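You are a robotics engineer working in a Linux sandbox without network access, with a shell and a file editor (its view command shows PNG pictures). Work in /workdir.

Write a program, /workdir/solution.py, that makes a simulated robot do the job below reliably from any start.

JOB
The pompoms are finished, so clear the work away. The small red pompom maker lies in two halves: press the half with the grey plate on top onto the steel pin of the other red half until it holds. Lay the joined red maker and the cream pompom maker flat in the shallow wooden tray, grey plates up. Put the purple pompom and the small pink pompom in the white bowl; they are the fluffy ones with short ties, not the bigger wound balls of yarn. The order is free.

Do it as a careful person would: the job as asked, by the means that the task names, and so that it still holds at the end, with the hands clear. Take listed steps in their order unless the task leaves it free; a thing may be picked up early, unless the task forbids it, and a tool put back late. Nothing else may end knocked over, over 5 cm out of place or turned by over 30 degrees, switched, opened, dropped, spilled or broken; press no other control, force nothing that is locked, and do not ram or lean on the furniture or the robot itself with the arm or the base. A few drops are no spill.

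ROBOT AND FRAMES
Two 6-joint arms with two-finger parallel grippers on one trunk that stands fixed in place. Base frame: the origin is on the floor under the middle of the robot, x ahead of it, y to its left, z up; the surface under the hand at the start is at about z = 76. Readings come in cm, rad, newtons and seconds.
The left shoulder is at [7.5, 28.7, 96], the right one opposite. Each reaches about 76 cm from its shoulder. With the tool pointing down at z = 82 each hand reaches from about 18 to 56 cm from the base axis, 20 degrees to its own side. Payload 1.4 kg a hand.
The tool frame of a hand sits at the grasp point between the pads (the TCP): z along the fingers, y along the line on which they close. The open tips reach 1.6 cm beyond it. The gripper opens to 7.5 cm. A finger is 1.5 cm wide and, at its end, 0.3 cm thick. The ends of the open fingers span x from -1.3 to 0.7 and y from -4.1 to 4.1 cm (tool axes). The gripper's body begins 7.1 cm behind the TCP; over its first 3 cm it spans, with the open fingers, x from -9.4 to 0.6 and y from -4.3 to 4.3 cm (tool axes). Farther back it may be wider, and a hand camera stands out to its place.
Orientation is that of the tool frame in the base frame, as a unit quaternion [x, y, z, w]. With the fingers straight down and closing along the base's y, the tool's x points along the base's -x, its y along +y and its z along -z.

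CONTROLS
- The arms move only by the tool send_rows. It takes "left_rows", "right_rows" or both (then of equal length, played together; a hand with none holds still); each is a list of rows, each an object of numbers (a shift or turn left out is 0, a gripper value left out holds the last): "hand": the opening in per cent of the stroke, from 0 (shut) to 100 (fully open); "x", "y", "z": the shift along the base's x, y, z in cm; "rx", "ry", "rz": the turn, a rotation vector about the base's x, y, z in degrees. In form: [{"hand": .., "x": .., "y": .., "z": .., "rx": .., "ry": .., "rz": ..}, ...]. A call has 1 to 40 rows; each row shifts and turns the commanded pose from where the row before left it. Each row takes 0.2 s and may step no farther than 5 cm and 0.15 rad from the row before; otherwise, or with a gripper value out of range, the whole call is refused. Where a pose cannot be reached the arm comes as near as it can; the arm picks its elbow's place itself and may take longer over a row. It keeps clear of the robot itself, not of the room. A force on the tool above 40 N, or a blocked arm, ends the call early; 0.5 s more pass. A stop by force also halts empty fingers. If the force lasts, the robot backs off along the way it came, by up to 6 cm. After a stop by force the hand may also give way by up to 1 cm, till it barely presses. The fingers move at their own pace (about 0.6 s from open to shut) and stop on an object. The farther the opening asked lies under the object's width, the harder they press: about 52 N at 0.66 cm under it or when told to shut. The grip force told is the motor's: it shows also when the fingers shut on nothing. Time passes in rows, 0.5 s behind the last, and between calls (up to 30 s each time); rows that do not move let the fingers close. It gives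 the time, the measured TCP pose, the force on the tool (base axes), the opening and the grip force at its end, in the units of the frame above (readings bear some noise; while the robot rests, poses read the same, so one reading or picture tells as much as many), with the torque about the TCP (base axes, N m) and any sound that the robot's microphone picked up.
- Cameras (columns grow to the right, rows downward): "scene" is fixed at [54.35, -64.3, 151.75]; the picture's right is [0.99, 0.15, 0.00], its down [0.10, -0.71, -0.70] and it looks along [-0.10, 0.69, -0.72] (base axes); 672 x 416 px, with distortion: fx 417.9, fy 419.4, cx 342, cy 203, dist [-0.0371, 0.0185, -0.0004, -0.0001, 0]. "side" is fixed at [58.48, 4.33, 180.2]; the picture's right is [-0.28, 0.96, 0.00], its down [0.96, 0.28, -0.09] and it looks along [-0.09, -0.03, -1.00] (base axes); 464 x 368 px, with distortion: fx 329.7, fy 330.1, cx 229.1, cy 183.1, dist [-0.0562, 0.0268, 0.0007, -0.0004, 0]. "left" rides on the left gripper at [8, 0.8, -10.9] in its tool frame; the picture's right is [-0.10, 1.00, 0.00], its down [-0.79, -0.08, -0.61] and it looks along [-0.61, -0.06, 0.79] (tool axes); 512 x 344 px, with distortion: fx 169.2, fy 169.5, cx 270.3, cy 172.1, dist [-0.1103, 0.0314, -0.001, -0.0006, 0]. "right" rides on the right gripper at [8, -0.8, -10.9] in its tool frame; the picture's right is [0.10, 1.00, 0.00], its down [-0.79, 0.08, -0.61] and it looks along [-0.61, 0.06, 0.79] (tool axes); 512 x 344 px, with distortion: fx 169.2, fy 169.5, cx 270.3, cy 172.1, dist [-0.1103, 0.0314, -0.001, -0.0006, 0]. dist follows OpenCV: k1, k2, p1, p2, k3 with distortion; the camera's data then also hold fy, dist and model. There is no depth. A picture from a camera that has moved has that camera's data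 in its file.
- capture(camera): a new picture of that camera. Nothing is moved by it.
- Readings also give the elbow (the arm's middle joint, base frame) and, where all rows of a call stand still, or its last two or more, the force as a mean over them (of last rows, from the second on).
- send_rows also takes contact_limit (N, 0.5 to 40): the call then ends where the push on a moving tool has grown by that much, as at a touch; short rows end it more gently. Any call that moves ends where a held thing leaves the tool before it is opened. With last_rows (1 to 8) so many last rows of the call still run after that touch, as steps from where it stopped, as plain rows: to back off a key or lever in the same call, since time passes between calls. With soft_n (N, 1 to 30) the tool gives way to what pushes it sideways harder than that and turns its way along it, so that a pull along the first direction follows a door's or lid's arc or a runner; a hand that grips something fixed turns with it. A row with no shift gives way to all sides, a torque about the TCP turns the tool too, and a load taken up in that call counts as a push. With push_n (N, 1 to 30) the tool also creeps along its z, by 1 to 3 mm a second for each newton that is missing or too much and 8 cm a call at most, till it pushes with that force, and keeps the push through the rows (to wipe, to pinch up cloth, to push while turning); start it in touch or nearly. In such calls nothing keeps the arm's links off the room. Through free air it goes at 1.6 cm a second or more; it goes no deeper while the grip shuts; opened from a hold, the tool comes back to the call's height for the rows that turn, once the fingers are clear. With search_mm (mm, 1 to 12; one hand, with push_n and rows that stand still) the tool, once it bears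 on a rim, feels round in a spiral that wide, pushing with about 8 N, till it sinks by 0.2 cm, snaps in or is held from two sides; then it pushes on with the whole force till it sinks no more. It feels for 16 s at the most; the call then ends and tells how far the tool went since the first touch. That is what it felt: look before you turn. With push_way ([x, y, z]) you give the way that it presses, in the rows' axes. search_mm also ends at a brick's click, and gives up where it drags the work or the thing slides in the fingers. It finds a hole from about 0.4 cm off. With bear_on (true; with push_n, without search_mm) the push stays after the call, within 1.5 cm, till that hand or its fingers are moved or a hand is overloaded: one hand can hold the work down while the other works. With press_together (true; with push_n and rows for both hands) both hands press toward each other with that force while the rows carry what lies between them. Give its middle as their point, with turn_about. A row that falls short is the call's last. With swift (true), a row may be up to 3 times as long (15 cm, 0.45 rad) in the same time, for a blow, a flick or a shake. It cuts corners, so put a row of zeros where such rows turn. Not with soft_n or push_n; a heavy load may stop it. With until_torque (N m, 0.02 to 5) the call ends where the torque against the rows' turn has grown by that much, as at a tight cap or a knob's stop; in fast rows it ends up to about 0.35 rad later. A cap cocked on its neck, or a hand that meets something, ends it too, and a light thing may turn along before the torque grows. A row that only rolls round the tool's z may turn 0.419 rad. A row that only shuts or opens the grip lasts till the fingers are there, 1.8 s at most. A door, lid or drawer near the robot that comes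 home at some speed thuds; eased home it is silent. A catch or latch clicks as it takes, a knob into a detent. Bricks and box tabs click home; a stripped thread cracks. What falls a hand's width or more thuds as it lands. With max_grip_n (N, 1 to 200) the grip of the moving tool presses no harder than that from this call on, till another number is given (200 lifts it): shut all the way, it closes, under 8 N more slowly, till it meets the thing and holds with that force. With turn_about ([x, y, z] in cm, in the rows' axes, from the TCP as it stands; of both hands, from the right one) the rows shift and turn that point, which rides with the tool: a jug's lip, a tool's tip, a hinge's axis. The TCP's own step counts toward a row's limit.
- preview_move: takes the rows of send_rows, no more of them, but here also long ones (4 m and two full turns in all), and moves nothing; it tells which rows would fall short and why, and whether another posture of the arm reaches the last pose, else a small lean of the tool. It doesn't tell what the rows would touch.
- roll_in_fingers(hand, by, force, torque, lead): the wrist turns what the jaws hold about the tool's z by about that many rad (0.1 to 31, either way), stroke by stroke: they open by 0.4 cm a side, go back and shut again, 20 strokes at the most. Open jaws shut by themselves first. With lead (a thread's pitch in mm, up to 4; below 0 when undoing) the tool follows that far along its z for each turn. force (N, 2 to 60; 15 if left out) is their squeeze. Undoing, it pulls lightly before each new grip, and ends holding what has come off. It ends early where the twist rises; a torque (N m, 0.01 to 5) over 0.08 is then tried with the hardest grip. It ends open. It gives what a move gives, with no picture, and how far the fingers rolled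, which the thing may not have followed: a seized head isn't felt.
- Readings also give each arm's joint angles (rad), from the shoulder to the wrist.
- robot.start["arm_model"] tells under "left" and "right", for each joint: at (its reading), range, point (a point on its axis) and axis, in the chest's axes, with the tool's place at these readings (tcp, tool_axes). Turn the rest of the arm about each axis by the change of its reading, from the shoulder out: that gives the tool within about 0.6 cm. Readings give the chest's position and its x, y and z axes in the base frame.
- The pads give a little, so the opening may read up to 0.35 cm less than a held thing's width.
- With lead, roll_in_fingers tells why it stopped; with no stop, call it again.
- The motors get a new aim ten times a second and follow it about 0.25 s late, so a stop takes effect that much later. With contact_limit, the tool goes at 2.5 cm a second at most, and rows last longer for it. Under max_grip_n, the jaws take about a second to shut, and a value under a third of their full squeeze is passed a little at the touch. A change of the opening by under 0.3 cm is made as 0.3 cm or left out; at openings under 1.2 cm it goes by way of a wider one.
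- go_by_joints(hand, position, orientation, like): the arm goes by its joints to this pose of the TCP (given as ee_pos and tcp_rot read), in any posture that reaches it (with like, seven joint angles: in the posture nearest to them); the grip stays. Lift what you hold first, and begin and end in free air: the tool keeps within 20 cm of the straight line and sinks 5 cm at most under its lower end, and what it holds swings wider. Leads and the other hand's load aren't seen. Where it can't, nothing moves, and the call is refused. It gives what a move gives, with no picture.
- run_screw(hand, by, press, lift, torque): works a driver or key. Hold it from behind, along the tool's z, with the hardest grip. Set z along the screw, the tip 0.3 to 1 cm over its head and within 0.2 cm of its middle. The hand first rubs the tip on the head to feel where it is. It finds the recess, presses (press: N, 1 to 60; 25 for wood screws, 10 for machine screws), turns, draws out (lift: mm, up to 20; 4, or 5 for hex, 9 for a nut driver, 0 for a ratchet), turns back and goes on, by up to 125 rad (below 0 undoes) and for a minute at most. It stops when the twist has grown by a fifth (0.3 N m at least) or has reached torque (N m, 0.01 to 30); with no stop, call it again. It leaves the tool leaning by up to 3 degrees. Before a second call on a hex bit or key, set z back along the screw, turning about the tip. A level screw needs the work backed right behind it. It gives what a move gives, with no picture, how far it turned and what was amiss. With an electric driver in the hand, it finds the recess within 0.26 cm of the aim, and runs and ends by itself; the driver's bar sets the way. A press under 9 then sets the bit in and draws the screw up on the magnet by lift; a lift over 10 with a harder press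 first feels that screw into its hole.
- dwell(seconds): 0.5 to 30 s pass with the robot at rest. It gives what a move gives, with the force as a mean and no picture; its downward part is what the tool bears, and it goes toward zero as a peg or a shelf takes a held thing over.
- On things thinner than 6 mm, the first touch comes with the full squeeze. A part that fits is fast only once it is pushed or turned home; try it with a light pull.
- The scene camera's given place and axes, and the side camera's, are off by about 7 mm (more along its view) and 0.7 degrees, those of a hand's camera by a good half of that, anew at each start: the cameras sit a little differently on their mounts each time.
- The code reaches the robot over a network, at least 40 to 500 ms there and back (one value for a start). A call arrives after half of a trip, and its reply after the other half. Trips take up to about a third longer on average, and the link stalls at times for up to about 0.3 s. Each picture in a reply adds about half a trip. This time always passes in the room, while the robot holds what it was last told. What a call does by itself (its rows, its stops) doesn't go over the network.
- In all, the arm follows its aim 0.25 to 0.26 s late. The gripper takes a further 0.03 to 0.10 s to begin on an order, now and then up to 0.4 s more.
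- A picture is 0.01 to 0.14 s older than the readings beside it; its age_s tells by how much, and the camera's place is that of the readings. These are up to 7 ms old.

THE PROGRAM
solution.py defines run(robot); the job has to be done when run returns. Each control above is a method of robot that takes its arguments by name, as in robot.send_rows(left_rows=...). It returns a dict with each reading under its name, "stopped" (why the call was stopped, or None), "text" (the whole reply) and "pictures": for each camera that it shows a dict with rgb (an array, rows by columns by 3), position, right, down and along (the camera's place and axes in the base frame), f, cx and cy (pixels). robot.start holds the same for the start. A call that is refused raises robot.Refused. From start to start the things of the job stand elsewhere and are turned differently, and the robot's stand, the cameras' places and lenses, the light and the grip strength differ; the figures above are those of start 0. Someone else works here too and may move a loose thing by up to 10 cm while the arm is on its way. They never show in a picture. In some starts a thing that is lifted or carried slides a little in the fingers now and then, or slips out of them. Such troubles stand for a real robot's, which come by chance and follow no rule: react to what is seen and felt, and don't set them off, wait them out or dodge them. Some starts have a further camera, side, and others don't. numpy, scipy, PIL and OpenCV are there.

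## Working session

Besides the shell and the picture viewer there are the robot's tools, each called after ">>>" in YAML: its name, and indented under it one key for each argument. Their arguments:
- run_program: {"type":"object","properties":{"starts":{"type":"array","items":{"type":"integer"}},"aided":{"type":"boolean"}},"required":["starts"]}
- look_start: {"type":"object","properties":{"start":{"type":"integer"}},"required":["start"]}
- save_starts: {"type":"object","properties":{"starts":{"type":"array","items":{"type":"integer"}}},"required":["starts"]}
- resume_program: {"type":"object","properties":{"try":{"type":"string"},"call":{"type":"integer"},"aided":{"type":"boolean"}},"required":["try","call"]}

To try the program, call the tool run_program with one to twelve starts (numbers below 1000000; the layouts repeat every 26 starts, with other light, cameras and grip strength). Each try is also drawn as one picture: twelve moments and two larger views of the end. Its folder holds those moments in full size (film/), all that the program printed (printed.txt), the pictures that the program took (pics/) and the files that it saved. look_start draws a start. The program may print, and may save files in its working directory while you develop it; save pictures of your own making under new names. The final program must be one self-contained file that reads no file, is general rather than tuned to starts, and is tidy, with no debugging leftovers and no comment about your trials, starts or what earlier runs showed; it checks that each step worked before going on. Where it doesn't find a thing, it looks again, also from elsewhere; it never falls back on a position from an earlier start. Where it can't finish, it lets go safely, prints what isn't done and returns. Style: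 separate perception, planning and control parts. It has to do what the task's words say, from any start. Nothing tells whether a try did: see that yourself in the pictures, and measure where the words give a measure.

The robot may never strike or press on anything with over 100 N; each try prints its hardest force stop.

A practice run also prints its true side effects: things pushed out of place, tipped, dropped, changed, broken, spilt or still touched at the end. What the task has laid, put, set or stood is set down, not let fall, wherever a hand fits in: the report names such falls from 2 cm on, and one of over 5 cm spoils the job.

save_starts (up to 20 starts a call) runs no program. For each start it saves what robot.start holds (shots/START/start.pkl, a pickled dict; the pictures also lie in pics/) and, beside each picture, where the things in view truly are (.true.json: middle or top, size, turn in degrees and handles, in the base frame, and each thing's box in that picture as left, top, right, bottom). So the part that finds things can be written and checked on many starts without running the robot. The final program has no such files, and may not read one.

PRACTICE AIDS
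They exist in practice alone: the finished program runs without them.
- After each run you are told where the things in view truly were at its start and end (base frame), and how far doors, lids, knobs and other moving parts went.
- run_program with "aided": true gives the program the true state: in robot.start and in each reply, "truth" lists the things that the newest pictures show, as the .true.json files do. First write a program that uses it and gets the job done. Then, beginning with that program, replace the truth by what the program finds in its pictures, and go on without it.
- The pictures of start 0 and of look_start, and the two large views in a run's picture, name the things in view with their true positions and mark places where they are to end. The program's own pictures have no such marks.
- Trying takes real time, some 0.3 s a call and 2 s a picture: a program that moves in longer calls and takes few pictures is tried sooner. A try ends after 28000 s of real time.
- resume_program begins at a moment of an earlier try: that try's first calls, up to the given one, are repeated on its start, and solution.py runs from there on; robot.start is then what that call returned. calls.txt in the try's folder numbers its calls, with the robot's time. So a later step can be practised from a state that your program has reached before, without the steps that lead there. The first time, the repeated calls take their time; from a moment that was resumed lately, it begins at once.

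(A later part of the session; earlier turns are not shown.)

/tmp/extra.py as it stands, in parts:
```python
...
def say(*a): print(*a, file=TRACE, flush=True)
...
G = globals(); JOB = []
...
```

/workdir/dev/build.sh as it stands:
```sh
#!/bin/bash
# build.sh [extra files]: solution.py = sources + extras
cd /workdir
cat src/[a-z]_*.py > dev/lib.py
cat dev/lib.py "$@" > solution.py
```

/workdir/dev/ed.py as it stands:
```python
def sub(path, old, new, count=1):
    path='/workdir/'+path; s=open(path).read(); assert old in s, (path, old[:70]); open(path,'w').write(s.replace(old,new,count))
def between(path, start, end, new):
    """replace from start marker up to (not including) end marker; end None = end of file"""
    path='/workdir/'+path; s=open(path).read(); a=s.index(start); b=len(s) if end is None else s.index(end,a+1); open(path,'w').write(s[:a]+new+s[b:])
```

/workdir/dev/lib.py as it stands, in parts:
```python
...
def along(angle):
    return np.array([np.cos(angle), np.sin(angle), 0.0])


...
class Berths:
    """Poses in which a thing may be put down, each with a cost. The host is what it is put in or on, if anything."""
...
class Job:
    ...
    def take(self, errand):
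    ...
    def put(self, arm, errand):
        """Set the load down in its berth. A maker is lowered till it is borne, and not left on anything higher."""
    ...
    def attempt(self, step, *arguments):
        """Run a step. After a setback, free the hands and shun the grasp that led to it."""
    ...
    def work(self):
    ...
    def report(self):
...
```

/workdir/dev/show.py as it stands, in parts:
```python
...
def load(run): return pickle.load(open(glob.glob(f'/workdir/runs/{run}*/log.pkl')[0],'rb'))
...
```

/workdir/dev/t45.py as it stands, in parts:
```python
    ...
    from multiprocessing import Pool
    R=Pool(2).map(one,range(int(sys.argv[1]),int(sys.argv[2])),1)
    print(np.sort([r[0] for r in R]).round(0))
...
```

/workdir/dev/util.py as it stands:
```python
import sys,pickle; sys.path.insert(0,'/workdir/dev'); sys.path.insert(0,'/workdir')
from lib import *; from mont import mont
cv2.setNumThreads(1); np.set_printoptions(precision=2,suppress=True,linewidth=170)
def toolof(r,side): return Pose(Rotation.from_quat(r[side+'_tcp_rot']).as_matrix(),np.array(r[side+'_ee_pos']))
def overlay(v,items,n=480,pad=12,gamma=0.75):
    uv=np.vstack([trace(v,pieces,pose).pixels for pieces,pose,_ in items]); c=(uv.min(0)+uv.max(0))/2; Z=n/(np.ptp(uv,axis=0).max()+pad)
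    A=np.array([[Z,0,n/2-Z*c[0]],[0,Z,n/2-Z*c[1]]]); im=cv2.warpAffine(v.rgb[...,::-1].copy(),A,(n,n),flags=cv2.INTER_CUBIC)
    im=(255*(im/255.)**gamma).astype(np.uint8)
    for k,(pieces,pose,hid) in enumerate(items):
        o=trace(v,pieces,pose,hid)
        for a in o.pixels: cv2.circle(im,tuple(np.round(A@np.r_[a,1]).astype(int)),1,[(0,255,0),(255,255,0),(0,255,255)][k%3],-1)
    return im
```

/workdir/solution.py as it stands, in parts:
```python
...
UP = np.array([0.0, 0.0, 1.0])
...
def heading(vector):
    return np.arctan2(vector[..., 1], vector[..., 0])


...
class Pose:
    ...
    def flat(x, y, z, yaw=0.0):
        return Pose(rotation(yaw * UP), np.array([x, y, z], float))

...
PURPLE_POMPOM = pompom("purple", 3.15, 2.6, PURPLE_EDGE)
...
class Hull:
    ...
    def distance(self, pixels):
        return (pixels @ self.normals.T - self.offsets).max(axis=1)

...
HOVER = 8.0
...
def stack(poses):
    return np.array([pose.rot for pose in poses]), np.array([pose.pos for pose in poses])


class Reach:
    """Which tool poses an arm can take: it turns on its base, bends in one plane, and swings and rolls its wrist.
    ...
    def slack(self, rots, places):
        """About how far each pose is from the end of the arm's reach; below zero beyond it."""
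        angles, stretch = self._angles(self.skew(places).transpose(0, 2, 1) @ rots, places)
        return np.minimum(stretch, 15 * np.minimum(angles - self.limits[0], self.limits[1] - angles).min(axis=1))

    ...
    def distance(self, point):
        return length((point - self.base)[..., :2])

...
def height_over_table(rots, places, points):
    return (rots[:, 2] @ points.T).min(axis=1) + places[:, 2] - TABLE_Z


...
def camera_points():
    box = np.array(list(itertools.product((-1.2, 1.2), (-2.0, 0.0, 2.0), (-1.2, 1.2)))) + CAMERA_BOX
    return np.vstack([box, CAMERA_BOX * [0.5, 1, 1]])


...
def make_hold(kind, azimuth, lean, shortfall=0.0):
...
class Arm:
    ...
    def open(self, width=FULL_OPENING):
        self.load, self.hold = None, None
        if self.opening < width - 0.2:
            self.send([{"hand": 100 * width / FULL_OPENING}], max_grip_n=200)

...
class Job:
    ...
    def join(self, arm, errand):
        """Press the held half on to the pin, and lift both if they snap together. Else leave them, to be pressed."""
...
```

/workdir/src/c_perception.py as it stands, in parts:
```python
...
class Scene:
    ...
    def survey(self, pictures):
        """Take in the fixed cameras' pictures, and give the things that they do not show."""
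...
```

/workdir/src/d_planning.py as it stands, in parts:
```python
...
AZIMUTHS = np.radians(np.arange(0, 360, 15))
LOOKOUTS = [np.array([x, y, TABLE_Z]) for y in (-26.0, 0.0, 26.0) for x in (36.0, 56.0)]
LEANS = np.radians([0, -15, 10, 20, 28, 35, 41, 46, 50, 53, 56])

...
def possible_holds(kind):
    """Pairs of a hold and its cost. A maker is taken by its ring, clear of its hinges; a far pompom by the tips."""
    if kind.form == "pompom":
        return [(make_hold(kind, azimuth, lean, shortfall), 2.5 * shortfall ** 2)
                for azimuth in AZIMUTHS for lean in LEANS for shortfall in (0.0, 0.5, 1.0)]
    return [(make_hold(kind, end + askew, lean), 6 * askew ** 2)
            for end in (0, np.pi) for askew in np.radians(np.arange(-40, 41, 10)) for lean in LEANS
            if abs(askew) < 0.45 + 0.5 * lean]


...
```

```bash
cd /workdir && head -c 300 solution.py | head -5; cat > dev/t46.py <<'EOF'
from util import *
st=pickle.load(open('/workdir/shots/0/start.pkl','rb')); R=Reach(st,'right')
print('links',R.links,'shoulder',R.shoulder,'wrist',R.wrist,'limits',R.limits)
k=PURPLE_POMPOM
for y in (-10.2,-5.2,-0.2):
    P=Pose.flat(70.9,y,76); az=heading(P.pos-R.base); print('y',y,'dist',R.distance(P.pos).round(1))
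    for lean in (50,53,56,58,60,62,65):
        row=[]
        for sf in (0,0.5,1,1.5,2):
            t=P@make_hold(k,az,np.radians(lean),sf); rots,pl=stack([t])
            row.append(f'{R.slack(rots,pl)[0]:5.1f}/{R.slack(rots,pl+HOVER*UP)[0]:4.1f}/{height_over_table(rots,pl,camera_points())[0]:4.1f}')
        print('  lean',lean,' | '.join(row))
EOF
python3 dev/t46.py; grep -h -A4 "see purple" runs/02[236]*/trace.txt | grep -E "grasp" | awk '{print $5}' | sort -n | uniq -c
```

```text
"""Clear the pompom work away: join the red maker, lay both makers in the tray, put both pompoms in the bowl.

The parts are geometry, shapes, perception, planning, control and the job itself. Lengths are in cm, angles in rad.
"""
import itertools
links [26.4  25.22  7.39] shoulder [ 2.   95.99] wrist [ -4.4    0.01 -16.63] limits [[-2.58 -3.11 -0.21 -1.3  -1.54 -2.06]
 [ 3.02  0.49  2.81  1.78  1.54  2.06]]
y -10.2 dist 67.9
  lean 50   1.8/ 1.0/ 1.4 |   2.0/ 1.1/ 2.1 |   2.2/ 1.2/ 2.8 |   2.4/ 1.3/ 3.5 |   2.6/ 1.4/ 4.2
  lean 53   2.7/ 2.1/ 0.6 |   3.0/ 2.2/ 1.3 |   3.2/ 2.4/ 2.0 |   3.5/ 2.5/ 2.7 |   3.7/ 2.6/ 3.3
  lean 56   3.6/ 3.1/-0.2 |   3.9/ 3.3/ 0.5 |   4.2/ 3.5/ 1.2 |   4.5/ 3.6/ 1.8 |   4.8/ 3.8/ 2.5
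  lean 58   4.2/ 3.7/-0.7 |   4.5/ 4.0/-0.0 |   4.8/ 4.2/ 0.6 |   5.1/ 4.3/ 1.3 |   5.4/ 4.5/ 1.9
  lean 60   4.7/ 4.4/-1.2 |   5.0/ 4.6/-0.5 |   5.4/ 4.8/ 0.1 |   5.7/ 5.0/ 0.7 |   6.0/ 5.3/ 1.4
  lean 62   5.2/ 5.0/-1.7 |   5.5/ 5.2/-1.1 |   5.9/ 5.5/-0.4 |   6.2/ 5.7/ 0.2 |   6.6/ 5.9/ 0.8
  lean 65   5.8/ 5.8/-2.4 |   6.2/ 6.1/-1.8 |   6.6/ 6.4/-1.2 |   7.0/ 6.7/-0.6 |   7.4/ 6.9/-0.0
y -5.2 dist 69.5
  lean 50   0.2/-0.6/ 1.4 |   0.4/-0.5/ 2.1 |   0.6/-0.4/ 2.8 |   0.8/-0.3/ 3.5 |   1.0/-0.2/ 4.2
  lean 53   1.1/ 0.5/ 0.6 |   1.4/ 0.6/ 1.3 |   1.6/ 0.8/ 2.0 |   1.9/ 0.9/ 2.7 |   2.1/ 1.0/ 3.3
  lean 56   2.0/ 1.5/-0.2 |   2.3/ 1.7/ 0.5 |   2.6/ 1.9/ 1.2 |   2.9/ 2.0/ 1.8 |   3.1/ 2.2/ 2.5
  lean 58   2.5/ 2.1/-0.7 |   2.9/ 2.3/-0.0 |   3.2/ 2.6/ 0.6 |   3.5/ 2.8/ 1.3 |   3.8/ 2.9/ 1.9
  lean 60   3.1/ 2.8/-1.2 |   3.4/ 3.0/-0.5 |   3.7/ 3.2/ 0.1 |   4.1/ 3.4/ 0.7 |   4.4/ 3.7/ 1.4
  lean 62   3.5/ 3.3/-1.7 |   3.9/ 3.6/-1.1 |   4.3/ 3.9/-0.4 |   4.6/ 4.1/ 0.2 |   5.0/ 4.3/ 0.8
  lean 65   4.2/ 4.2/-2.4 |   4.6/ 4.5/-1.8 |   5.0/ 4.8/-1.2 |   5.4/ 5.1/-0.6 |   5.8/ 5.3/-0.0
y -0.2 dist 71.4
  lean 50  -1.8/-2.5/ 1.4 |  -1.5/-2.4/ 2.1 |  -1.3/-2.3/ 2.8 |  -1.1/-2.2/ 3.5 |  -0.9/-2.1/ 4.2
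  lean 53  -0.8/-1.4/ 0.6 |  -0.6/-1.3/ 1.3 |  -0.3/-1.1/ 2.0 |  -0.1/-1.0/ 2.7 |   0.2/-0.9/ 3.3
  lean 56   0.1/-0.4/-0.2 |   0.3/-0.2/ 0.5 |   0.6/-0.1/ 1.2 |   0.9/ 0.1/ 1.8 |   1.2/ 0.3/ 2.5
  lean 58   0.6/ 0.2/-0.7 |   0.9/ 0.4/-0.0 |   1.2/ 0.6/ 0.6 |   1.5/ 0.8/ 1.3 |   1.8/ 1.0/ 1.9
  lean 60   1.1/ 0.8/-1.2 |   1.5/ 1.1/-0.5 |   1.8/ 1.3/ 0.1 |   2.1/ 1.5/ 0.7 |   2.5/ 1.7/ 1.4
  lean 62   1.6/ 1.4/-1.7 |   2.0/ 1.7/-1.1 |   2.3/ 1.9/-0.4 |   2.7/ 2.2/ 0.2 |   3.0/ 2.4/ 0.8
  lean 65   2.3/ 2.2/-2.4 |   2.7/ 2.6/-1.8 |   3.1/ 2.8/-1.2 |   3.5/ 3.1/-0.6 |   3.8/ 3.4/-0.0
      3 35
      5 41
      8 46
      3 50
      7 53
      4 56
```

```bash
cd /workdir/dev && python3 - <<'EOF'
from ed import *
sub('src/d_planning.py','LEANS = np.radians([0, -15, 10, 20, 28, 35, 41, 46, 50, 53, 56])','LEANS = np.radians([0, -15, 10, 20, 28, 35, 41, 46, 50, 53, 56, 59])')
sub('src/d_planning.py','''                for azimuth in AZIMUTHS for lean in LEANS for shortfall in (0.0, 0.5, 1.0)]''','''                for azimuth in AZIMUTHS for lean in LEANS for shortfall in np.arange(0.0, kind.radius / 2, 0.5)]''')
EOF
cd /workdir && dev/build.sh && sed -i 's/range(int(sys.argv\[1\]),int(sys.argv\[2\]))/list(map(int,sys.argv[1:]))/' dev/t45.py && time python3 dev/t45.py 5 7 17 39 53 74 23 30 64 75 29 20; cat dev/faults.py | head -60
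```

```text
[16. 20. 20. 20. 21. 22. 25. 29. 61. 63. 66. 68.]
  5 half[ 46. -12.] pin[54.  4.] tray[36. 26.] bowl[ 57. -24.] pin~ r7 | half r0 | red l0 | cream l6 | purple r20 | pink~ l1 | pink r5
  7 half[ 46. -12.] pin[50.  4.] tray[38. 16.] bowl[ 68. -22.] pin~ l1 | half r0 | cream l6 | purple r22 | pink~ l2 | pink r10
 17 half[ 46. -12.] pin[38.  5.] tray[38. 26.] bowl[ 67. -12.] pin~ r0 | half r0 | red l0 | cream l6 | purple~ l20 | purple r10 | pink~ l1 | pink r10
 39 half[ 46. -12.] pin[46. 10.] tray[43. 33.] bowl[ 57. -12.] half~ r12 room 1.0 | half l2 | cream l6 | purple l25 | pink~ l2 | pink r7
 53 half[ 46. -12.] pin[41. -1.] tray[41. 21.] bowl[ 72. -13.] pin~ l0 | half r0 | red l0 | cream l8 | purple~ l20 | purple r19 | pink~ l2 | pink r13
 74 half[ 46. -12.] pin[47. 15.] tray[44. 36.] bowl[ 59. -10.] half~ r6 | half l1 | cream l6 | purple l29 room 0.5 | pink~ l2 | pink r8
 23 half[ 46. -17.] pin[44. -5.] tray[40. 19.] bowl[ 66. -18.] pin~ r0 | half r0 | red l0 | cream r7 | purple r61 room -0.0 | pink~ l3 | pink r9
 30 half[ 46. -17.] pin[40.  2.] tray[39. 23.] bowl[ 67. -17.] pin~ l0 | half r0 | red l0 | cream r7 | purple r66 room -0.1 | pink~ l2 | pink r10
 64 half[ 46. -22.] pin[44. -5.] tray[36. 30.] bowl[ 65. -22.] pin~ r0 | half r0 | red l0 | cream r6 | purple r63 room -0.0 | pink r10
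 75 half[ 46. -17.] pin[52. -3.] tray[42. 19.] bowl[ 65. -15.] pin~ r1 | half r0 | red l0 | cream r9 | purple r68 room -0.2 | pink~ l2 | pink r9
 29 half[ 46. -22.] pin[37. -5.] tray[41. 30.] bowl[ 66. -23.] half r0 | red l0 | cream r6 | purple r21 room 0.6 | pink r10
 20 half[ 46. -17.] pin[50. -7.] tray[37. 12.] bowl[ 71. -30.] pin~ r0 | half r0 | cream l7 | purple r16 | pink~ l2 | pink r13


# ---------------------------------------------------------------- dev: made-up faults, to exercise the recovery
import random
FAULTS = {}; RNG = [None]
def _plan_faults(job):
    RNG[0] = random.Random(int(1000 * sum(job.robot.start['left_ee_pos']) + 77 * sum(job.robot.start['right_ee_pos'])))
    for k in (PLATE_HALF, RED_MAKER, CREAM_MAKER, PURPLE_POMPOM, PINK_POMPOM):
        FAULTS[k] = RNG[0].choice(['drop', 'drop', 'moved', 'host'])
    say('FAULTS', {SHORT[k]: v for k, v in FAULTS.items()})
_wrap(Job, '__init__', lambda o, job, r: _plan_faults(job))
def _misplace(job, kind):
    p = job.world[kind]; a = RNG[0].uniform(0, 6.28); d = RNG[0].uniform(5, 10)
    job.scene.seen_only_by.pop(kind, None)
    job.scene.place(kind, Pose.flat(*(p.pos + d * along(a)), p.yaw + RNG[0].uniform(-0.5, 0.5) * (kind.half_length > 0)))
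    say('   FAULT believed elsewhere:', SHORT[kind], (d * along(a)).round(1))
def _chosen(errand, job, kind):
    if FAULTS.get(errand.kind) == 'moved': FAULTS.pop(errand.kind); _misplace(job, errand.kind)
_wrap(Job, 'choose', _chosen)
_carry = Job.carry
def _carried(job, arm, errand):
    if FAULTS.get(arm.load) == 'host' and not errand.taker:
        FAULTS.pop(arm.load); _misplace(job, HOMES.get(arm.load, PIN_HALF))
    return _carry(job, arm, errand)
Job.carry = _carried
_send = Spy.send_rows
def _slipping(s, **kw):
    side = 'left' if 'left_rows' in kw else 'right'; key = side + '_rows'; rows = kw[key]
    arm = JOB[0].arms[side] if JOB else None
    if arm and arm.load and FAULTS.get(arm.load) == 'drop' and len(rows) > 9:
        FAULTS.pop(arm.load)
        n = RNG[0].randint(2, len(rows) - 4)
        r = _send(s, **{key: rows[:n] + [{'hand': 100}]}, max_grip_n=200)
        say('   FAULT let fall:', SHORT[arm.load], f'after {n}/{len(rows)} rows at', r[side + '_ee_pos'])
        _send(s, **{key: [{'z': 2.5}, {'z': 2.5}]})
        r = dict(_send(s, **{key: [{'hand': 0}, {'x': 0.0}]}))
        r['stopped'] = 'the held thing left the tool'
        return r
    return _send(s, **kw)
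Spy.send_rows = _slipping
real	1m39.913s
user	3m3.554s
sys	0m6.764s
```

```bash
cd /workdir && cat > dev/far.py <<'EOF'


# ---------------------------------------------------------------- dev: put the purple pompom farther out, then fetch it
class Outward(Errand):
    def berths(self, world):
        r = self.taker
        if not hasattr(self, 'spot'): self.spot = r.base + 71.4 * along(heading(world[self.kind].pos - r.base)) + world[self.kind].pos[2] * UP
        return Berths(None, [Pose.flat(*self.spot[:2], world[self.kind].pos[2] + 0.3)], np.zeros(1))
_holds = possible_holds
def _shallow(kind): return [(make_hold(kind, a, l, 1.5), 0.0) for a in AZIMUTHS for l in LEANS[-2:]]
def _run(robot):
    job = Job(robot); job.survey([])
    job.scene.things = [PURPLE_POMPOM]
    G['possible_holds'] = _shallow
    e = Outward(PURPLE_POMPOM, job.reaches['right'])
    job.attempt(lambda: job.put(job.take(e), e))
    G['possible_holds'] = _holds
    say('NOW FETCH')
    job.work(); job.report()
EOF
cat dev/trace.py dev/far.py > /tmp/extra.py; dev/build.sh /tmp/extra.py
```

```text
(no output)
```

>>> run_program:
  starts: [78,84,89,96]
  aided: true

```text
start 78: the program ran to its end; ended at 212 s after 139 calls; force stops 0; side effects: none; picture: runs/027_start78/film.png
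truly, at the start (base frame, cm): pompom maker middle [51.8, -3.1, 76.8], turned 114.0 degrees; wooden tray top [41.0, 17.2, 76.3], turned 95.0 degrees; pompom middle [70.9, -5.2, 78.6]; bowl top [68.4, -25.9, 76.8], turned 67.0 degrees; pompom middle [58.3, 15.0, 78.0]; wooden tray middle [41.0, 17.2, 77.5], turned 95.0 degrees; pompom maker half middle [46.0, -17.0, 76.8], turned -90.0 degrees; red first upper arch middle [45.3, -17.4, 76.5], turned to 0.0 degrees (shut 0.0, open 180.0); red second upper arch middle [46.7, -16.7, 76.5], turned to 0.0 degrees (shut 0.0, open 180.0); red second lower arch middle [51.3, -3.7, 77.1], turned to 0.0 degrees (shut 0.0, open 180.0); red first lower arch middle [52.3, -2.5, 77.1], turned to 0.0 degrees (shut 0.0, open 180.0); cream first upper arch middle [60.9, 0.7, 78.1], turned to 0.0 degrees (shut 0.0, open 180.0); pompom maker half middle [62.0, 1.0, 78.5], turned -90.0 degrees; cream first lower arch middle [60.9, 0.7, 77.2], turned to 0.0 degrees (shut 0.0, open 180.0)
truly, at the end (base frame, cm): pompom maker middle [51.8, -3.1, 76.8], turned 114.0 degrees; wooden tray top [41.0, 17.2, 76.3], turned 95.0 degrees; pompom middle [69.6, -26.2, 79.4]; pompom middle [58.3, 15.0, 78.0]; wooden tray middle [41.0, 17.2, 77.5], turned 95.0 degrees; orange first upper arch middle [59.9, 45.4, 78.1], turned to 0.0 degrees (shut 0.0, open 180.0); orange first lower arch middle [59.9, 45.4, 77.2], turned to 0.0 degrees (shut 0.0, open 180.0); pompom maker half middle [61.5, 45.5, 78.5], turned -98.0 degrees; red first upper arch middle [45.3, -17.4, 76.5], turned to 0.0 degrees (shut 0.0, open 180.0); pompom maker half middle [46.0, -17.0, 76.8], turned -90.0 degrees; index card middle [57.5, -60.5, 76.1], turned -87.0 degrees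; red second upper arch middle [46.7, -16.7, 76.5], turned to 0.0 degrees (shut 0.0, open 180.0); comb middle [57.5, 63.0, 76.2], turned -82.0 degrees; orange second upper arch middle [63.1, 45.6, 78.1], turned to -0.0 degrees (shut 0.0, open 180.0); orange second lower arch middle [63.1, 45.6, 77.2], turned to -0.0 degrees (shut 0.0, open 180.0)
truly, parts that move: red first upper arch turns from 0 (shut) to 180 (open) degrees: 0 at the start, 0 to 0 on the way, 0 at the end; red second upper arch turns from 0 (shut) to 180 (open) degrees: 0 at the start, 0 to 0 on the way, 0 at the end; red second lower arch turns from 0 (shut) to 180 (open) degrees: 0 at the start, 0 to 0 on the way, 0 at the end; red first lower arch turns from 0 (shut) to 180 (open) degrees: 0 at the start, 0 to 0 on the way, 0 at the end; cream first upper arch turns from 0 (shut) to 180 (open) degrees: 0 at the start, 0 to 0 on the way, 0 at the end; cream first lower arch turns from 0 (shut) to 180 (open) degrees: 0 at the start, 0 to 0 on the way, 0 at the end; orange first upper arch turns from 0 (shut) to 180 (open) degrees: 0 at the start, 0 to 0 on the way, 0 at the end; orange first lower arch turns from 0 (shut) to 180 (open) degrees: 0 at the start, 0 to 0 on the way, 0 at the end
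Done: both makers lie in the tray and both pompoms in the bowl.
calls 139 pictures 20 time 212.3 cpu 19

start 84: the program ran to its end; ended at 243 s after 153 calls; force stops 0; side effects: none; picture: runs/027_start84/film.png
truly, at the start (base frame, cm): pompom maker middle [36.1, -0.2, 76.8], turned 121.0 degrees; wooden tray top [41.3, 24.5, 76.3], turned 156.0 degrees; pompom middle [70.9, -5.2, 78.6]; bowl top [63.8, -27.1, 76.8], turned -73.0 degrees; pompom middle [58.3, 15.0, 78.0]; red second lower arch middle [35.7, -0.8, 77.1], turned to 0.0 degrees (shut 0.0, open 180.0); red first lower arch middle [36.5, 0.4, 77.1], turned to 0.0 degrees (shut 0.0, open 180.0); pompom maker half middle [46.0, -17.0, 76.8], turned -90.0 degrees; wooden tray middle [41.3, 24.5, 77.5], turned 156.0 degrees; red first upper arch middle [45.3, -17.3, 76.5], turned to 0.0 degrees (shut 0.0, open 180.0); red second upper arch middle [46.7, -16.7, 76.5], turned to 0.0 degrees (shut 0.0, open 180.0); cream first upper arch middle [60.9, 0.7, 78.1], turned to 0.0 degrees (shut 0.0, open 180.0); pompom maker half middle [62.0, 1.0, 78.5], turned -90.0 degrees; cream first lower arch middle [60.9, 0.7, 77.2], turned to 0.0 degrees (shut 0.0, open 180.0)
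truly, at the end (base frame, cm): wooden tray top [41.3, 24.5, 76.3], turned 156.0 degrees; pompom maker middle [62.0, 1.0, 76.8], turned -90.0 degrees; pompom middle [65.1, -27.5, 79.5]; bowl top [63.8, -27.1, 76.8], turned -73.0 degrees; pompom middle [58.3, 15.0, 78.0]; wooden tray middle [41.3, 24.5, 77.5], turned 156.0 degrees; orange first upper arch middle [59.9, 45.4, 78.1], turned to 0.0 degrees (shut 0.0, open 180.0); red first upper arch middle [45.3, -17.3, 76.5], turned to 0.0 degrees (shut 0.0, open 180.0); pompom maker half middle [46.0, -17.0, 76.8], turned -90.0 degrees; orange first lower arch middle [59.9, 45.4, 77.2], turned to 0.0 degrees (shut 0.0, open 180.0); index card middle [57.5, -60.5, 76.1], turned -87.0 degrees; pompom maker half middle [61.5, 45.5, 78.5], turned -98.0 degrees; red second upper arch middle [46.7, -16.7, 76.5], turned to 0.0 degrees (shut 0.0, open 180.0); comb middle [57.5, 63.0, 76.2], turned -82.0 degrees; pompom maker middle [61.5, 45.5, 76.8], turned -98.0 degrees; orange second upper arch middle [63.1, 45.6, 78.1], turned to -0.0 degrees (shut 0.0, open 180.0)
truly, parts that move: red second lower arch turns from 0 (shut) to 180 (open) degrees: 0 at the start, 0 to 0 on the way, 0 at the end; red first lower arch turns from 0 (shut) to 180 (open) degrees: 0 at the start, 0 to 0 on the way, 0 at the end; red first upper arch turns from 0 (shut) to 180 (open) degrees: 0 at the start, 0 to 0 on the way, 0 at the end; red second upper arch turns from 0 (shut) to 180 (open) degrees: 0 at the start, 0 to 0 on the way, 0 at the end; cream first upper arch turns from 0 (shut) to 180 (open) degrees: 0 at the start, 0 to 0 on the way, 0 at the end; cream first lower arch turns from 0 (shut) to 180 (open) degrees: 0 at the start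, 0 to 0 on the way, 0 at the end; orange first upper arch turns from 0 (shut) to 180 (open) degrees: 0 at the start, 0 to 0 on the way, 0 at the end; orange first lower arch turns from 0 (shut) to 180 (open) degrees: 0 at the start, 0 to 0 on the way, 0 at the end
Done: both makers lie in the tray and both pompoms in the bowl.
calls 153 pictures 19 time 243.2 cpu 23

start 89: the program ran to its end; ended at 251 s after 145 calls; force stops 0; side effects: none; picture: runs/027_start89/film.png
truly, at the start (base frame, cm): pompom maker middle [38.3, -10.1, 76.8], turned 74.0 degrees; wooden tray top [41.1, 34.6, 76.3], turned 75.0 degrees; pompom middle [70.9, -5.2, 78.6]; bowl top [65.8, -23.9, 76.8], turned -85.0 degrees; pompom middle [58.3, 15.0, 78.0]; red second lower arch middle [37.6, -10.3, 77.1], turned to 0.0 degrees (shut 0.0, open 180.0); red first lower arch middle [39.0, -10.0, 77.1], turned to 0.0 degrees (shut 0.0, open 180.0); pompom maker half middle [46.0, -17.0, 76.8], turned -90.0 degrees; red first upper arch middle [45.3, -17.4, 76.5], turned to 0.0 degrees (shut 0.0, open 180.0); red second upper arch middle [46.7, -16.7, 76.5], turned to 0.0 degrees (shut 0.0, open 180.0); wooden tray middle [41.1, 34.6, 77.5], turned 75.0 degrees; cream first upper arch middle [60.9, 0.7, 78.1], turned to 0.0 degrees (shut 0.0, open 180.0); pompom maker half middle [62.0, 1.0, 78.5], turned -90.0 degrees; cream first lower arch middle [60.9, 0.7, 77.2], turned to 0.0 degrees (shut 0.0, open 180.0)
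truly, at the end (base frame, cm): red pompom maker pin middle [38.3, -10.1, 78.1], turned to -0.0 degrees (shut 0.0, open 360.0); pompom maker middle [38.3, -10.1, 76.8], turned 74.0 degrees; wooden tray top [41.1, 34.6, 76.3], turned 75.0 degrees; pompom maker middle [62.0, 1.0, 76.8], turned -90.0 degrees; pompom middle [67.1, -24.0, 79.4]; bowl top [65.8, -23.9, 76.8], turned -85.0 degrees; pompom middle [58.3, 15.0, 78.0]; wooden tray middle [41.1, 34.6, 77.5], turned 75.0 degrees; red first upper arch middle [45.3, -17.4, 76.5], turned to 0.0 degrees (shut 0.0, open 180.0); pompom maker half middle [46.0, -17.0, 76.8], turned -90.0 degrees; orange first upper arch middle [59.9, 45.4, 78.1], turned to 0.0 degrees (shut 0.0, open 180.0); red second upper arch middle [46.7, -16.7, 76.5], turned to 0.0 degrees (shut 0.0, open 180.0); orange first lower arch middle [59.9, 45.4, 77.2], turned to 0.0 degrees (shut 0.0, open 180.0); index card middle [57.5, -60.5, 76.1], turned -87.0 degrees; red second lower arch middle [37.6, -10.3, 77.1], turned to 0.0 degrees (shut 0.0, open 180.0); pompom maker half middle [61.5, 45.5, 78.5], turned -98.0 degrees
truly, parts that move: red second lower arch turns from 0 (shut) to 180 (open) degrees: 0 at the start, 0 to 0 on the way, 0 at the end; red first lower arch turns from 0 (shut) to 180 (open) degrees: 0 at the start, 0 to 0 on the way, 0 at the end; red first upper arch turns from 0 (shut) to 180 (open) degrees: 0 at the start, 0 to 0 on the way, 0 at the end; red second upper arch turns from 0 (shut) to 180 (open) degrees: 0 at the start, 0 to 0 on the way, 0 at the end; cream first upper arch turns from 0 (shut) to 180 (open) degrees: 0 at the start, 0 to 0 on the way, 0 at the end; cream first lower arch turns from 0 (shut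) to 180 (open) degrees: 0 at the start, 0 to 0 on the way, 0 at the end; orange first upper arch turns from 0 (shut) to 180 (open) degrees: 0 at the start, 0 to 0 on the way, 0 at the end; orange first lower arch turns from 0 (shut) to 180 (open) degrees: 0 at the start, 0 to 0 on the way, 0 at the end
Done: both makers lie in the tray and both pompoms in the bowl.
calls 145 pictures 18 time 251.2 cpu 23

start 96: the program ran to its end; ended at 213 s after 133 calls; force stops 0; side effects: none; picture: runs/027_start96/film.png
truly, at the start (base frame, cm): pompom maker middle [35.6, -1.6, 76.8], turned -160.0 degrees; wooden tray top [38.9, 27.4, 76.3], turned 42.0 degrees; pompom middle [70.9, -5.2, 78.6]; bowl top [70.4, -21.7, 76.8], turned 83.0 degrees; pompom middle [58.3, 15.0, 78.0]; red first lower arch middle [35.0, -1.1, 77.1], turned to 0.0 degrees (shut 0.0, open 180.0); red second lower arch middle [36.2, -2.1, 77.1], turned to 0.0 degrees (shut 0.0, open 180.0); wooden tray middle [38.9, 27.4, 77.5], turned 42.0 degrees; pompom maker half middle [46.0, -17.0, 76.8], turned -90.0 degrees; red first upper arch middle [45.3, -17.4, 76.5], turned to 0.0 degrees (shut 0.0, open 180.0); red second upper arch middle [46.7, -16.7, 76.5], turned to 0.0 degrees (shut 0.0, open 180.0); cream first upper arch middle [60.9, 0.7, 78.1], turned to 0.0 degrees (shut 0.0, open 180.0); pompom maker half middle [62.0, 1.0, 78.5], turned -90.0 degrees; cream first lower arch middle [60.9, 0.7, 77.2], turned to 0.0 degrees (shut 0.0, open 180.0); pompom tie middle [63.0, 12.3, 76.4]; cream second upper arch middle [63.1, 1.3, 78.1], turned to 0.0 degrees (shut 0.0, open 180.0)
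truly, at the end (base frame, cm): pompom maker middle [35.6, -1.6, 76.8], turned -160.0 degrees; wooden tray top [38.9, 27.4, 76.3], turned 42.0 degrees; pompom middle [72.1, -22.0, 79.5]; bowl top [70.4, -21.7, 76.8], turned 83.0 degrees; pompom middle [58.3, 15.0, 78.0]; wooden tray middle [38.9, 27.4, 77.5], turned 42.0 degrees; red first upper arch middle [45.3, -17.4, 76.5], turned to 0.0 degrees (shut 0.0, open 180.0); pompom maker half middle [46.0, -17.0, 76.8], turned -90.0 degrees; index card middle [57.5, -60.5, 76.1], turned -87.0 degrees; orange first upper arch middle [59.9, 45.4, 78.1], turned to 0.0 degrees (shut 0.0, open 180.0); red second upper arch middle [46.7, -16.7, 76.5], turned to 0.0 degrees (shut 0.0, open 180.0); orange first lower arch middle [59.9, 45.4, 77.2], turned to 0.0 degrees (shut 0.0, open 180.0); pompom maker half middle [61.5, 45.5, 78.5], turned -98.0 degrees; comb middle [57.5, 63.0, 76.2], turned -82.0 degrees
truly, parts that move: red first lower arch turns from 0 (shut) to 180 (open) degrees: 0 at the start, 0 to 0 on the way, 0 at the end; red second lower arch turns from 0 (shut) to 180 (open) degrees: 0 at the start, 0 to 0 on the way, 0 at the end; red first upper arch turns from 0 (shut) to 180 (open) degrees: 0 at the start, 0 to 0 on the way, 0 at the end; red second upper arch turns from 0 (shut) to 180 (open) degrees: 0 at the start, 0 to 0 on the way, 0 at the end; cream first upper arch turns from 0 (shut) to 180 (open) degrees: 0 at the start, 0 to 0 on the way, 0 at the end; cream first lower arch turns from 0 (shut) to 180 (open) degrees: 0 at the start, 0 to 0 on the way, 0 at the end; cream second upper arch turns from 0 (shut) to 180 (open) degrees: 0 at the start, 0 to 0 on the way, 0 at the end; orange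 first upper arch turns from 0 (shut) to 180 (open) degrees: 0 at the start, 0 to 0 on the way, 0 at the end
Done: both makers lie in the tray and both pompoms in the bowl.
calls 133 pictures 17 time 213.2 cpu 22
```

```bash
cd /workdir && dev/build.sh; for d in runs/027_*; do echo == $d; grep -E "see purple|grasp|shut|SETBACK|TEXT|place|FETCH|lowered|ERRAND" $d/trace.txt | cut -c1-140; done
```

```text
== runs/027_start78
   #7 p2 see purple 0.96 s0.6 [70.96 -6.18 76.58] d [-0.1 -1.   0.6] tilt [-0.8 -0.6] err [ 0.1 -1. ]
   #7 grasp right lean 56 az 30
   #11 p3 see purple 0.91 s1.0 [71.51 -5.66 76.09] d [ 0.6  0.5 -0.5] tilt [-0.9  1. ] err [ 0.6 -0.5]
   #14 p4 see purple 0.90 s1.0 [71.6  -5.23 76.04] d [ 0.1  0.4 -0. ] tilt [ 0.9 -1.5] err [ 0.7 -0. ]
   #16 p5 see purple 0.90 s1.0 [71.73 -5.22 76.08] d [0.1 0.  0. ] tilt [ 0.5 -2. ] err [ 0.8 -0. ]
   #39 shut w 1.72 F 5.8
   #44 place [72.7  -4.55 76.38] cost 8.0 lean 59
NOW FETCH
ERRAND purple ('purple', 'direct')
   #67 p10 see purple 0.97 s0.6 [72.4  -5.31 76.69] d [-0.4 -0.8  0.3] tilt [0.1 0. ] err [-0.2 -0.8]
   #67 grasp right lean 59 az 30
   #71 p11 see purple 0.95 s1.0 [73.52 -4.71 76.32] d [ 1.1  0.6 -0.4] tilt [ 2.1 -2. ] err [ 0.9 -0.2]
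   #74 p12 see purple 0.93 s1.0 [72.7 -5.1 76.1] d [-0.8 -0.4 -0.2] tilt [-2.   3.4] err [ 0.1 -0.6]
   #78 p13 see purple 0.90 s1.0 [73.16 -4.98 76.18] d [0.5 0.1 0.1] tilt [-1.6  1.4] err [ 0.6 -0.5]
   #102 shut w 1.72 F 4.8
   #107 place [ 70.95 -26.15  76.64] cost 4.1 lean 46
   #119 lowered, borne False off [-0.06  0.09 -0.35] lag 0.9
== runs/027_start84
   #7 p2 see purple 0.95 s0.8 [70.54 -4.94 76.62] d [ 0.5 -0.3  0.6] tilt [ 0.3 -0.1] err [-0.4  0.3]
   #7 grasp right lean 56 az 15
   #11 p3 see purple 0.93 s1.0 [70.89 -4.91 76.34] d [ 0.3  0.  -0.3] tilt [-0.7  0.1] err [-0.   0.3]
   #13 p4 see purple 0.92 s1.0 [71.5  -4.84 76.5 ] d [0.6 0.1 0.2] tilt [ 2. -5.] err [0.6 0.4]
   #15 p5 see purple 0.94 s1.0 [70.57 -5.3  76.35] d [-0.9 -0.5 -0.1] tilt [-1.7  1.9] err [-0.3 -0.1]
   #41 shut w 1.36 F 5.2
   #46 place [72.39 -3.72 76.65] cost 5.7 lean 59
NOW FETCH
ERRAND purple ('purple', 'direct')
   #66 p10 see purple 0.98 s0.6 [72.82 -4.23 76.8 ] d [ 0.5 -0.5  0.1] tilt [-0.3 -0. ] err [-0.8  0.1]
   #66 grasp right lean 59 az 15
   #70 p11 see purple 0.95 s1.0 [73.8  -4.21 76.36] d [ 1.   0.  -0.4] tilt [-0.  -0.8] err [0.2 0.1]
   #81 p12 see purple 0.93 s1.0 [73.78 -3.92 76.41] d [-0.   0.3  0.1] tilt [ 1.2 -1.7] err [0.2 0.4]
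   #114 shut w 1.57 F 5.3
   #119 place [ 66.24 -26.93  76.71] cost 3.2 lean 35
   #132 lowered, borne False off [-0.13 -0.02 -0.36] lag 0.5
== runs/027_start89
   #7 p2 see purple 0.95 s1.0 [70.46 -4.24 77.76] d [-0.3  1.   1.8] tilt [-3.6  1.9] err [-0.4  1. ]
   #7 grasp right lean 59 az 15
   #11 p3 see purple 0.94 s1.0 [70.09 -4.06 77.69] d [-0.4  0.2 -0.1] tilt [-2.5  5.7] err [-0.8  1.1]
   #13 p4 see purple 0.94 s1.0 [70.87 -3.71 77.87] d [0.8 0.3 0.2] tilt [-0.  -0.8] err [-0.   1.5]
   #16 p5 see purple 0.96 s1.0 [70.31 -3.91 77.63] d [-0.6 -0.2 -0.2] tilt [-1.8  2.3] err [-0.6  1.3]
   #43 shut w 1.48 F 6.5
   #48 place [72.68 -4.5  77.93] cost 5.9 lean 59
NOW FETCH
ERRAND purple ('purple', 'direct')
   #66 p10 see purple 0.97 s0.7 [72.95 -3.61 78.2 ] d [0.2 0.9 0.2] tilt [0.1 0.7] err [-0.3  1.7]
   #66 grasp right lean 59 az 15
   #72 p11 see purple 0.95 s1.0 [72.96 -3.84 77.68] d [ 0.  -0.2 -0.5] tilt [-1.1  4.1] err [-0.3  1.5]
   #105 lowered, borne False off [-0.   -0.02 -0.46] lag 0.2
   #106 shut w 1.93 F 5.0
   #111 place [ 68.33 -23.52  77.79] cost 4.9 lean 41
== runs/027_start96
   #7 p2 see purple 0.95 s0.5 [70.84 -5.21 77.28] d [-1.7 -1.1  1.3] tilt [ 1.2 -1.6] err [-0.1 -0. ]
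   #7 grasp right lean 59 az 0
   #11 p3 see purple 0.96 s1.0 [70.85 -5.13 77.09] d [ 0.   0.1 -0.2] tilt [-0.7 -1.3] err [-0.   0.1]
   #34 lowered, borne False off [-0.19 -0.12 -0.31] lag 0.2
   #35 shut w 1.42 F 6.1
   #40 place [72.55 -4.17 77.39] cost 6.8 lean 59
NOW FETCH
ERRAND purple ('purple', 'direct')
   #61 p8 see purple 0.96 s0.6 [72.23 -4.45 77.46] d [-0.2 -0.3  0.2] tilt [-0.1 -0.2] err [-0.3 -0.2]
   #61 grasp right lean 59 az 15
   #64 p9 see purple 0.96 s1.0 [72.64 -4.29 77.2 ] d [ 0.4  0.2 -0.3] tilt [0.1 0.3] err [ 0.1 -0.1]
   #67 p10 see purple 0.96 s1.0 [72.6  -4.34 77.13] d [-0.  -0.  -0.1] tilt [-0.4 -0.3] err [ 0.1 -0.1]
   #93 shut w 1.46 F 5.3
   #98 place [ 72.85 -21.87  77.55] cost 5.4 lean 50
```

```bash
cd /workdir && dev/build.sh dev/trace.py && python3 -c "
import random
r=random.Random(5)
for group in ([7,10,11,12,14,15,17,18,19,20,21,22],[23,24,13,2,25,0,4,6,8,9,11,18],[1,3,5,7,10,12,13,14,15,16,17,19],[20,21,22,23,24,25,0,2,4,6,9,13]): print([26*r.randrange(10,38000)+l for l in group])"
```

```text
[435507, 611166, 903407, 49672, 793664, 424621, 88625, 267532, 193173, 633770, 799521, 420416]
[649061, 926794, 174005, 978200, 425125, 22594, 369542, 695714, 476484, 310501, 663843, 272212]
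[122825, 236707, 758217, 216145, 225586, 3288, 9321, 357150, 367421, 282870, 283937, 493213]
[534710, 339165, 919070, 349203, 309814, 335737, 653224, 509368, 37002, 615686, 707235, 283049]
```

>>> run_program:
  starts: [435507,611166,903407,49672,793664,424621,88625,267532,193173,633770,799521,420416]

```text
start 435507: the program ran to its end; ended at 559 s after 390 calls; force stops 0; side effects: none; picture: runs/028_start435507/film.png
truly, at the start (base frame, cm): pompom maker middle [51.0, -17.0, 76.8], turned 7.0 degrees; wooden tray top [33.9, 25.7, 76.3], turned -46.0 degrees; pompom middle [65.9, -10.2, 78.6]; bowl top [58.9, -32.2, 76.8], turned 99.0 degrees; pompom middle [53.3, 10.0, 78.0]; wooden tray middle [33.9, 25.7, 77.5], turned -46.0 degrees; cream first upper arch middle [55.9, -4.3, 78.1], turned to 0.0 degrees (shut 0.0, open 180.0); pompom maker half middle [57.0, -4.0, 78.5], turned -90.0 degrees; cream first lower arch middle [55.9, -4.3, 77.2], turned to 0.0 degrees (shut 0.0, open 180.0); pompom tie middle [58.0, 7.3, 76.4]; cream second upper arch middle [58.1, -3.7, 78.1], turned to 0.0 degrees (shut 0.0, open 180.0); pompom maker half middle [41.0, -22.0, 76.8], turned -90.0 degrees; cream second lower arch middle [58.1, -3.7, 77.2], turned to 0.0 degrees (shut 0.0, open 180.0); red second upper arch middle [41.7, -21.7, 76.5], turned to 0.0 degrees (shut 0.0, open 180.0); red first upper arch middle [40.3, -22.4, 76.5], turned to 0.0 degrees (shut 0.0, open 180.0); red second lower arch middle [50.6, -16.4, 77.1], turned to 0.0 degrees (shut 0.0, open 180.0)
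truly, at the end (base frame, cm): wooden tray top [33.9, 25.7, 76.3], turned -46.0 degrees; pompom maker middle [38.7, 21.9, 77.2], turned -120.0 degrees; pompom middle [60.6, -32.1, 79.6]; bowl top [58.9, -32.2, 76.8], turned 99.0 degrees; pompom middle [55.2, -32.4, 80.3]; pompom maker half middle [30.1, 30.3, 78.9], turned 72.0 degrees; red second upper arch middle [29.3, 30.2, 78.6], turned to 0.0 degrees (shut 0.0, open 180.0); red first upper arch middle [30.8, 30.5, 78.6], turned to 0.0 degrees (shut 0.0, open 180.0); red first lower arch middle [29.3, 30.2, 77.5], turned to 0.0 degrees (shut 0.0, open 180.0); red second lower arch middle [30.8, 30.5, 77.5], turned to 0.0 degrees (shut 0.0, open 180.0); wooden tray middle [33.9, 25.7, 77.5], turned -46.0 degrees; cream first upper arch middle [37.6, 22.2, 78.5], turned to 0.0 degrees (shut 0.0, open 180.0); pompom maker half middle [38.7, 21.9, 78.9], turned -120.0 degrees; cream first lower arch middle [37.6, 22.2, 77.6], turned to 0.0 degrees (shut 0.0, open 180.0); cream second upper arch middle [39.8, 21.6, 78.5], turned to 0.0 degrees (shut 0.0, open 180.0); cream second lower arch middle [39.8, 21.6, 77.6], turned to 0.0 degrees (shut 0.0, open 180.0)
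truly, parts that move: cream first upper arch turns from 0 (shut) to 180 (open) degrees: 0 at the start, 0 to 0 on the way, 0 at the end; cream first lower arch turns from 0 (shut) to 180 (open) degrees: 0 at the start, 0 to 0 on the way, 0 at the end; cream second upper arch turns from 0 (shut) to 180 (open) degrees: 0 at the start, 0 to 0 on the way, 0 at the end; cream second lower arch turns from 0 (shut) to 180 (open) degrees: 0 at the start, 0 to 0 on the way, 0 at the end; red second upper arch turns from 0 (shut) to 180 (open) degrees: 0 at the start, 0 to 0 on the way, 0 at the end; red first upper arch turns from 0 (shut) to 180 (open) degrees: 0 at the start, 0 to 0 on the way, 0 at the end; red second lower arch turns from 0 (shut) to 180 (open) degrees: 0 at the start, 0 to 0 on the way, 0 at the end; orange first upper arch turns from 0 (shut) to 180 (open) degrees: 0 at the start, 0 to 0 on the way, 0 at the end
Done: both makers lie in the tray and both pompoms in the bowl.
calls 390 pictures 55 time 559.0 cpu 62

start 611166: the program ran to its end; ended at 567 s after 415 calls; force stops 0; side effects: none; picture: runs/028_start611166/film.png
truly, at the start (base frame, cm): pompom maker middle [53.1, -10.5, 76.8], turned 178.0 degrees; wooden tray top [34.1, 21.5, 76.3], turned 41.0 degrees; pompom middle [65.9, -5.2, 78.6]; bowl top [67.9, -23.7, 76.8], turned -26.0 degrees; pompom middle [53.3, 15.0, 78.0]; wooden tray middle [34.1, 21.5, 77.5], turned 41.0 degrees; pompom maker half middle [41.0, -17.0, 76.8], turned -90.0 degrees; cream first upper arch middle [55.9, 0.7, 78.1], turned to 0.0 degrees (shut 0.0, open 180.0); red first upper arch middle [40.3, -17.3, 76.5], turned to 0.0 degrees (shut 0.0, open 180.0); pompom maker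 half middle [57.0, 1.0, 78.5], turned -90.0 degrees; red second upper arch middle [41.7, -16.7, 76.5], turned to 0.0 degrees (shut 0.0, open 180.0); index card middle [52.5, -60.5, 76.1], turned -87.0 degrees; cream first lower arch middle [55.9, 0.7, 77.2], turned to 0.0 degrees (shut 0.0, open 180.0); cream second upper arch middle [58.1, 1.3, 78.1], turned to 0.0 degrees (shut 0.0, open 180.0); pompom tie middle [58.0, 12.3, 76.4]; red first lower arch middle [52.8, -9.8, 77.1], turned to 0.0 degrees (shut 0.0, open 180.0)
truly, at the end (base frame, cm): pompom maker middle [38.7, 25.4, 77.2], turned -112.0 degrees; wooden tray top [34.2, 21.5, 76.3], turned 41.0 degrees; pompom middle [69.8, -23.3, 79.7]; bowl top [67.9, -23.7, 76.8], turned -26.0 degrees; pompom middle [64.6, -24.1, 79.7]; pompom maker half middle [38.7, 25.4, 78.9], turned 71.0 degrees; red second upper arch middle [37.9, 25.3, 78.6], turned to 0.0 degrees (shut 0.0, open 180.0); red first upper arch middle [39.5, 25.5, 78.6], turned to 0.0 degrees (shut 0.0, open 180.0); red first lower arch middle [37.9, 25.3, 77.5], turned to 0.0 degrees (shut 0.0, open 180.0); pompom maker half middle [28.8, 19.5, 78.9], turned -91.0 degrees; red second lower arch middle [39.5, 25.4, 77.5], turned to 0.0 degrees (shut 0.0, open 180.0); cream second upper arch middle [29.9, 19.8, 78.5], turned to 0.0 degrees (shut 0.0, open 180.0); cream first upper arch middle [27.7, 19.2, 78.5], turned to 0.0 degrees (shut 0.0, open 180.0); cream second lower arch middle [29.9, 19.8, 77.6], turned to 0.0 degrees (shut 0.0, open 180.0); cream first lower arch middle [27.7, 19.2, 77.6], turned to 0.0 degrees (shut 0.0, open 180.0); wooden tray middle [34.2, 21.5, 77.5], turned 41.0 degrees
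truly, parts that move: cream first upper arch turns from 0 (shut) to 180 (open) degrees: 0 at the start, 0 to 0 on the way, 0 at the end; red first upper arch turns from 0 (shut) to 180 (open) degrees: 0 at the start, 0 to 0 on the way, 0 at the end; red second upper arch turns from 0 (shut) to 180 (open) degrees: 0 at the start, 0 to 0 on the way, 0 at the end; cream first lower arch turns from 0 (shut) to 180 (open) degrees: 0 at the start, 0 to 0 on the way, 0 at the end; cream second upper arch turns from 0 (shut) to 180 (open) degrees: 0 at the start, 0 to 0 on the way, 0 at the end; red first lower arch turns from 0 (shut) to 180 (open) degrees: 0 at the start, 0 to 0 on the way, 0 at the end; orange first upper arch turns from 0 (shut) to 180 (open) degrees: 0 at the start, 0 to 0 on the way, 0 at the end; orange first lower arch turns from 0 (shut) to 180 (open) degrees: 0 at the start, 0 to 0 on the way, 0 at the end
Done: both makers lie in the tray and both pompoms in the bowl.
calls 415 pictures 55 time 567.2 cpu 62

start 903407: the program ran to its end; ended at 478 s after 352 calls; force stops 0; side effects: none; picture: runs/028_start903407/film.png
truly, at the start (base frame, cm): pompom maker middle [38.3, -10.1, 76.8], turned 74.0 degrees; wooden tray top [41.1, 34.6, 76.3], turned 75.0 degrees; pompom middle [70.9, -5.2, 78.6]; bowl top [65.8, -23.9, 76.8], turned -84.0 degrees; pompom middle [58.3, 15.0, 78.0]; red second lower arch middle [37.6, -10.3, 77.1], turned to 0.0 degrees (shut 0.0, open 180.0); red first lower arch middle [39.0, -9.9, 77.1], turned to 0.0 degrees (shut 0.0, open 180.0); pompom maker half middle [46.0, -17.0, 76.8], turned -90.0 degrees; red first upper arch middle [45.3, -17.3, 76.5], turned to 0.0 degrees (shut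 0.0, open 180.0); red second upper arch middle [46.7, -16.7, 76.5], turned to 0.0 degrees (shut 0.0, open 180.0); wooden tray middle [41.1, 34.6, 77.5], turned 75.0 degrees; cream first upper arch middle [60.9, 0.7, 78.1], turned to 0.0 degrees (shut 0.0, open 180.0); pompom maker half middle [62.0, 1.0, 78.5], turned -90.0 degrees; cream first lower arch middle [60.9, 0.7, 77.2], turned to 0.0 degrees (shut 0.0, open 180.0)
truly, at the end (base frame, cm): pompom maker middle [42.7, 40.7, 77.2], turned -77.0 degrees; wooden tray top [41.1, 34.6, 76.3], turned 75.0 degrees; pompom maker middle [39.8, 29.7, 77.2], turned 26.0 degrees; pompom middle [67.3, -23.1, 79.6]; bowl top [65.8, -23.9, 76.8], turned -85.0 degrees; pompom middle [62.3, -24.5, 80.0]; pompom maker half middle [42.7, 40.7, 78.9], turned -75.0 degrees; red first upper arch middle [42.1, 40.2, 78.6], turned to 0.0 degrees (shut 0.0, open 180.0); red second upper arch middle [43.2, 41.2, 78.6], turned to 0.0 degrees (shut 0.0, open 180.0); red first lower arch middle [42.1, 40.2, 77.5], turned to 0.0 degrees (shut 0.0, open 180.0); red second lower arch middle [43.3, 41.2, 77.5], turned to 0.0 degrees (shut 0.0, open 180.0); cream second upper arch middle [39.1, 30.5, 78.5], turned to 0.0 degrees (shut 0.0, open 180.0); pompom maker half middle [39.8, 29.7, 78.9], turned 26.0 degrees; wooden tray middle [41.1, 34.6, 77.5], turned 75.0 degrees; cream second lower arch middle [39.0, 30.5, 77.6], turned to 0.0 degrees (shut 0.0, open 180.0); cream first upper arch middle [40.6, 28.8, 78.5], turned to 0.0 degrees (shut 0.0, open 180.0)
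truly, parts that move: red second lower arch turns from 0 (shut) to 180 (open) degrees: 0 at the start, 0 to 0 on the way, 0 at the end; red first lower arch turns from 0 (shut) to 180 (open) degrees: 0 at the start, 0 to 0 on the way, 0 at the end; red first upper arch turns from 0 (shut) to 180 (open) degrees: 0 at the start, 0 to 0 on the way, 0 at the end; red second upper arch turns from 0 (shut) to 180 (open) degrees: 0 at the start, 0 to 0 on the way, 0 at the end; cream first upper arch turns from 0 (shut) to 180 (open) degrees: 0 at the start, 0 to 0 on the way, 0 at the end; cream first lower arch turns from 0 (shut) to 180 (open) degrees: 0 at the start, 0 to 0 on the way, 0 at the end; orange first upper arch turns from 0 (shut) to 180 (open) degrees: 0 at the start, 0 to 0 on the way, 0 at the end; orange first lower arch turns from 0 (shut) to 180 (open) degrees: 0 at the start, 0 to 0 on the way, 0 at the end
Done: both makers lie in the tray and both pompoms in the bowl.
calls 352 pictures 48 time 477.5 cpu 48

start 49672: the program ran to its end; ended at 562 s after 327 calls; force stops 0; side effects: none; picture: runs/028_start49672/film.png
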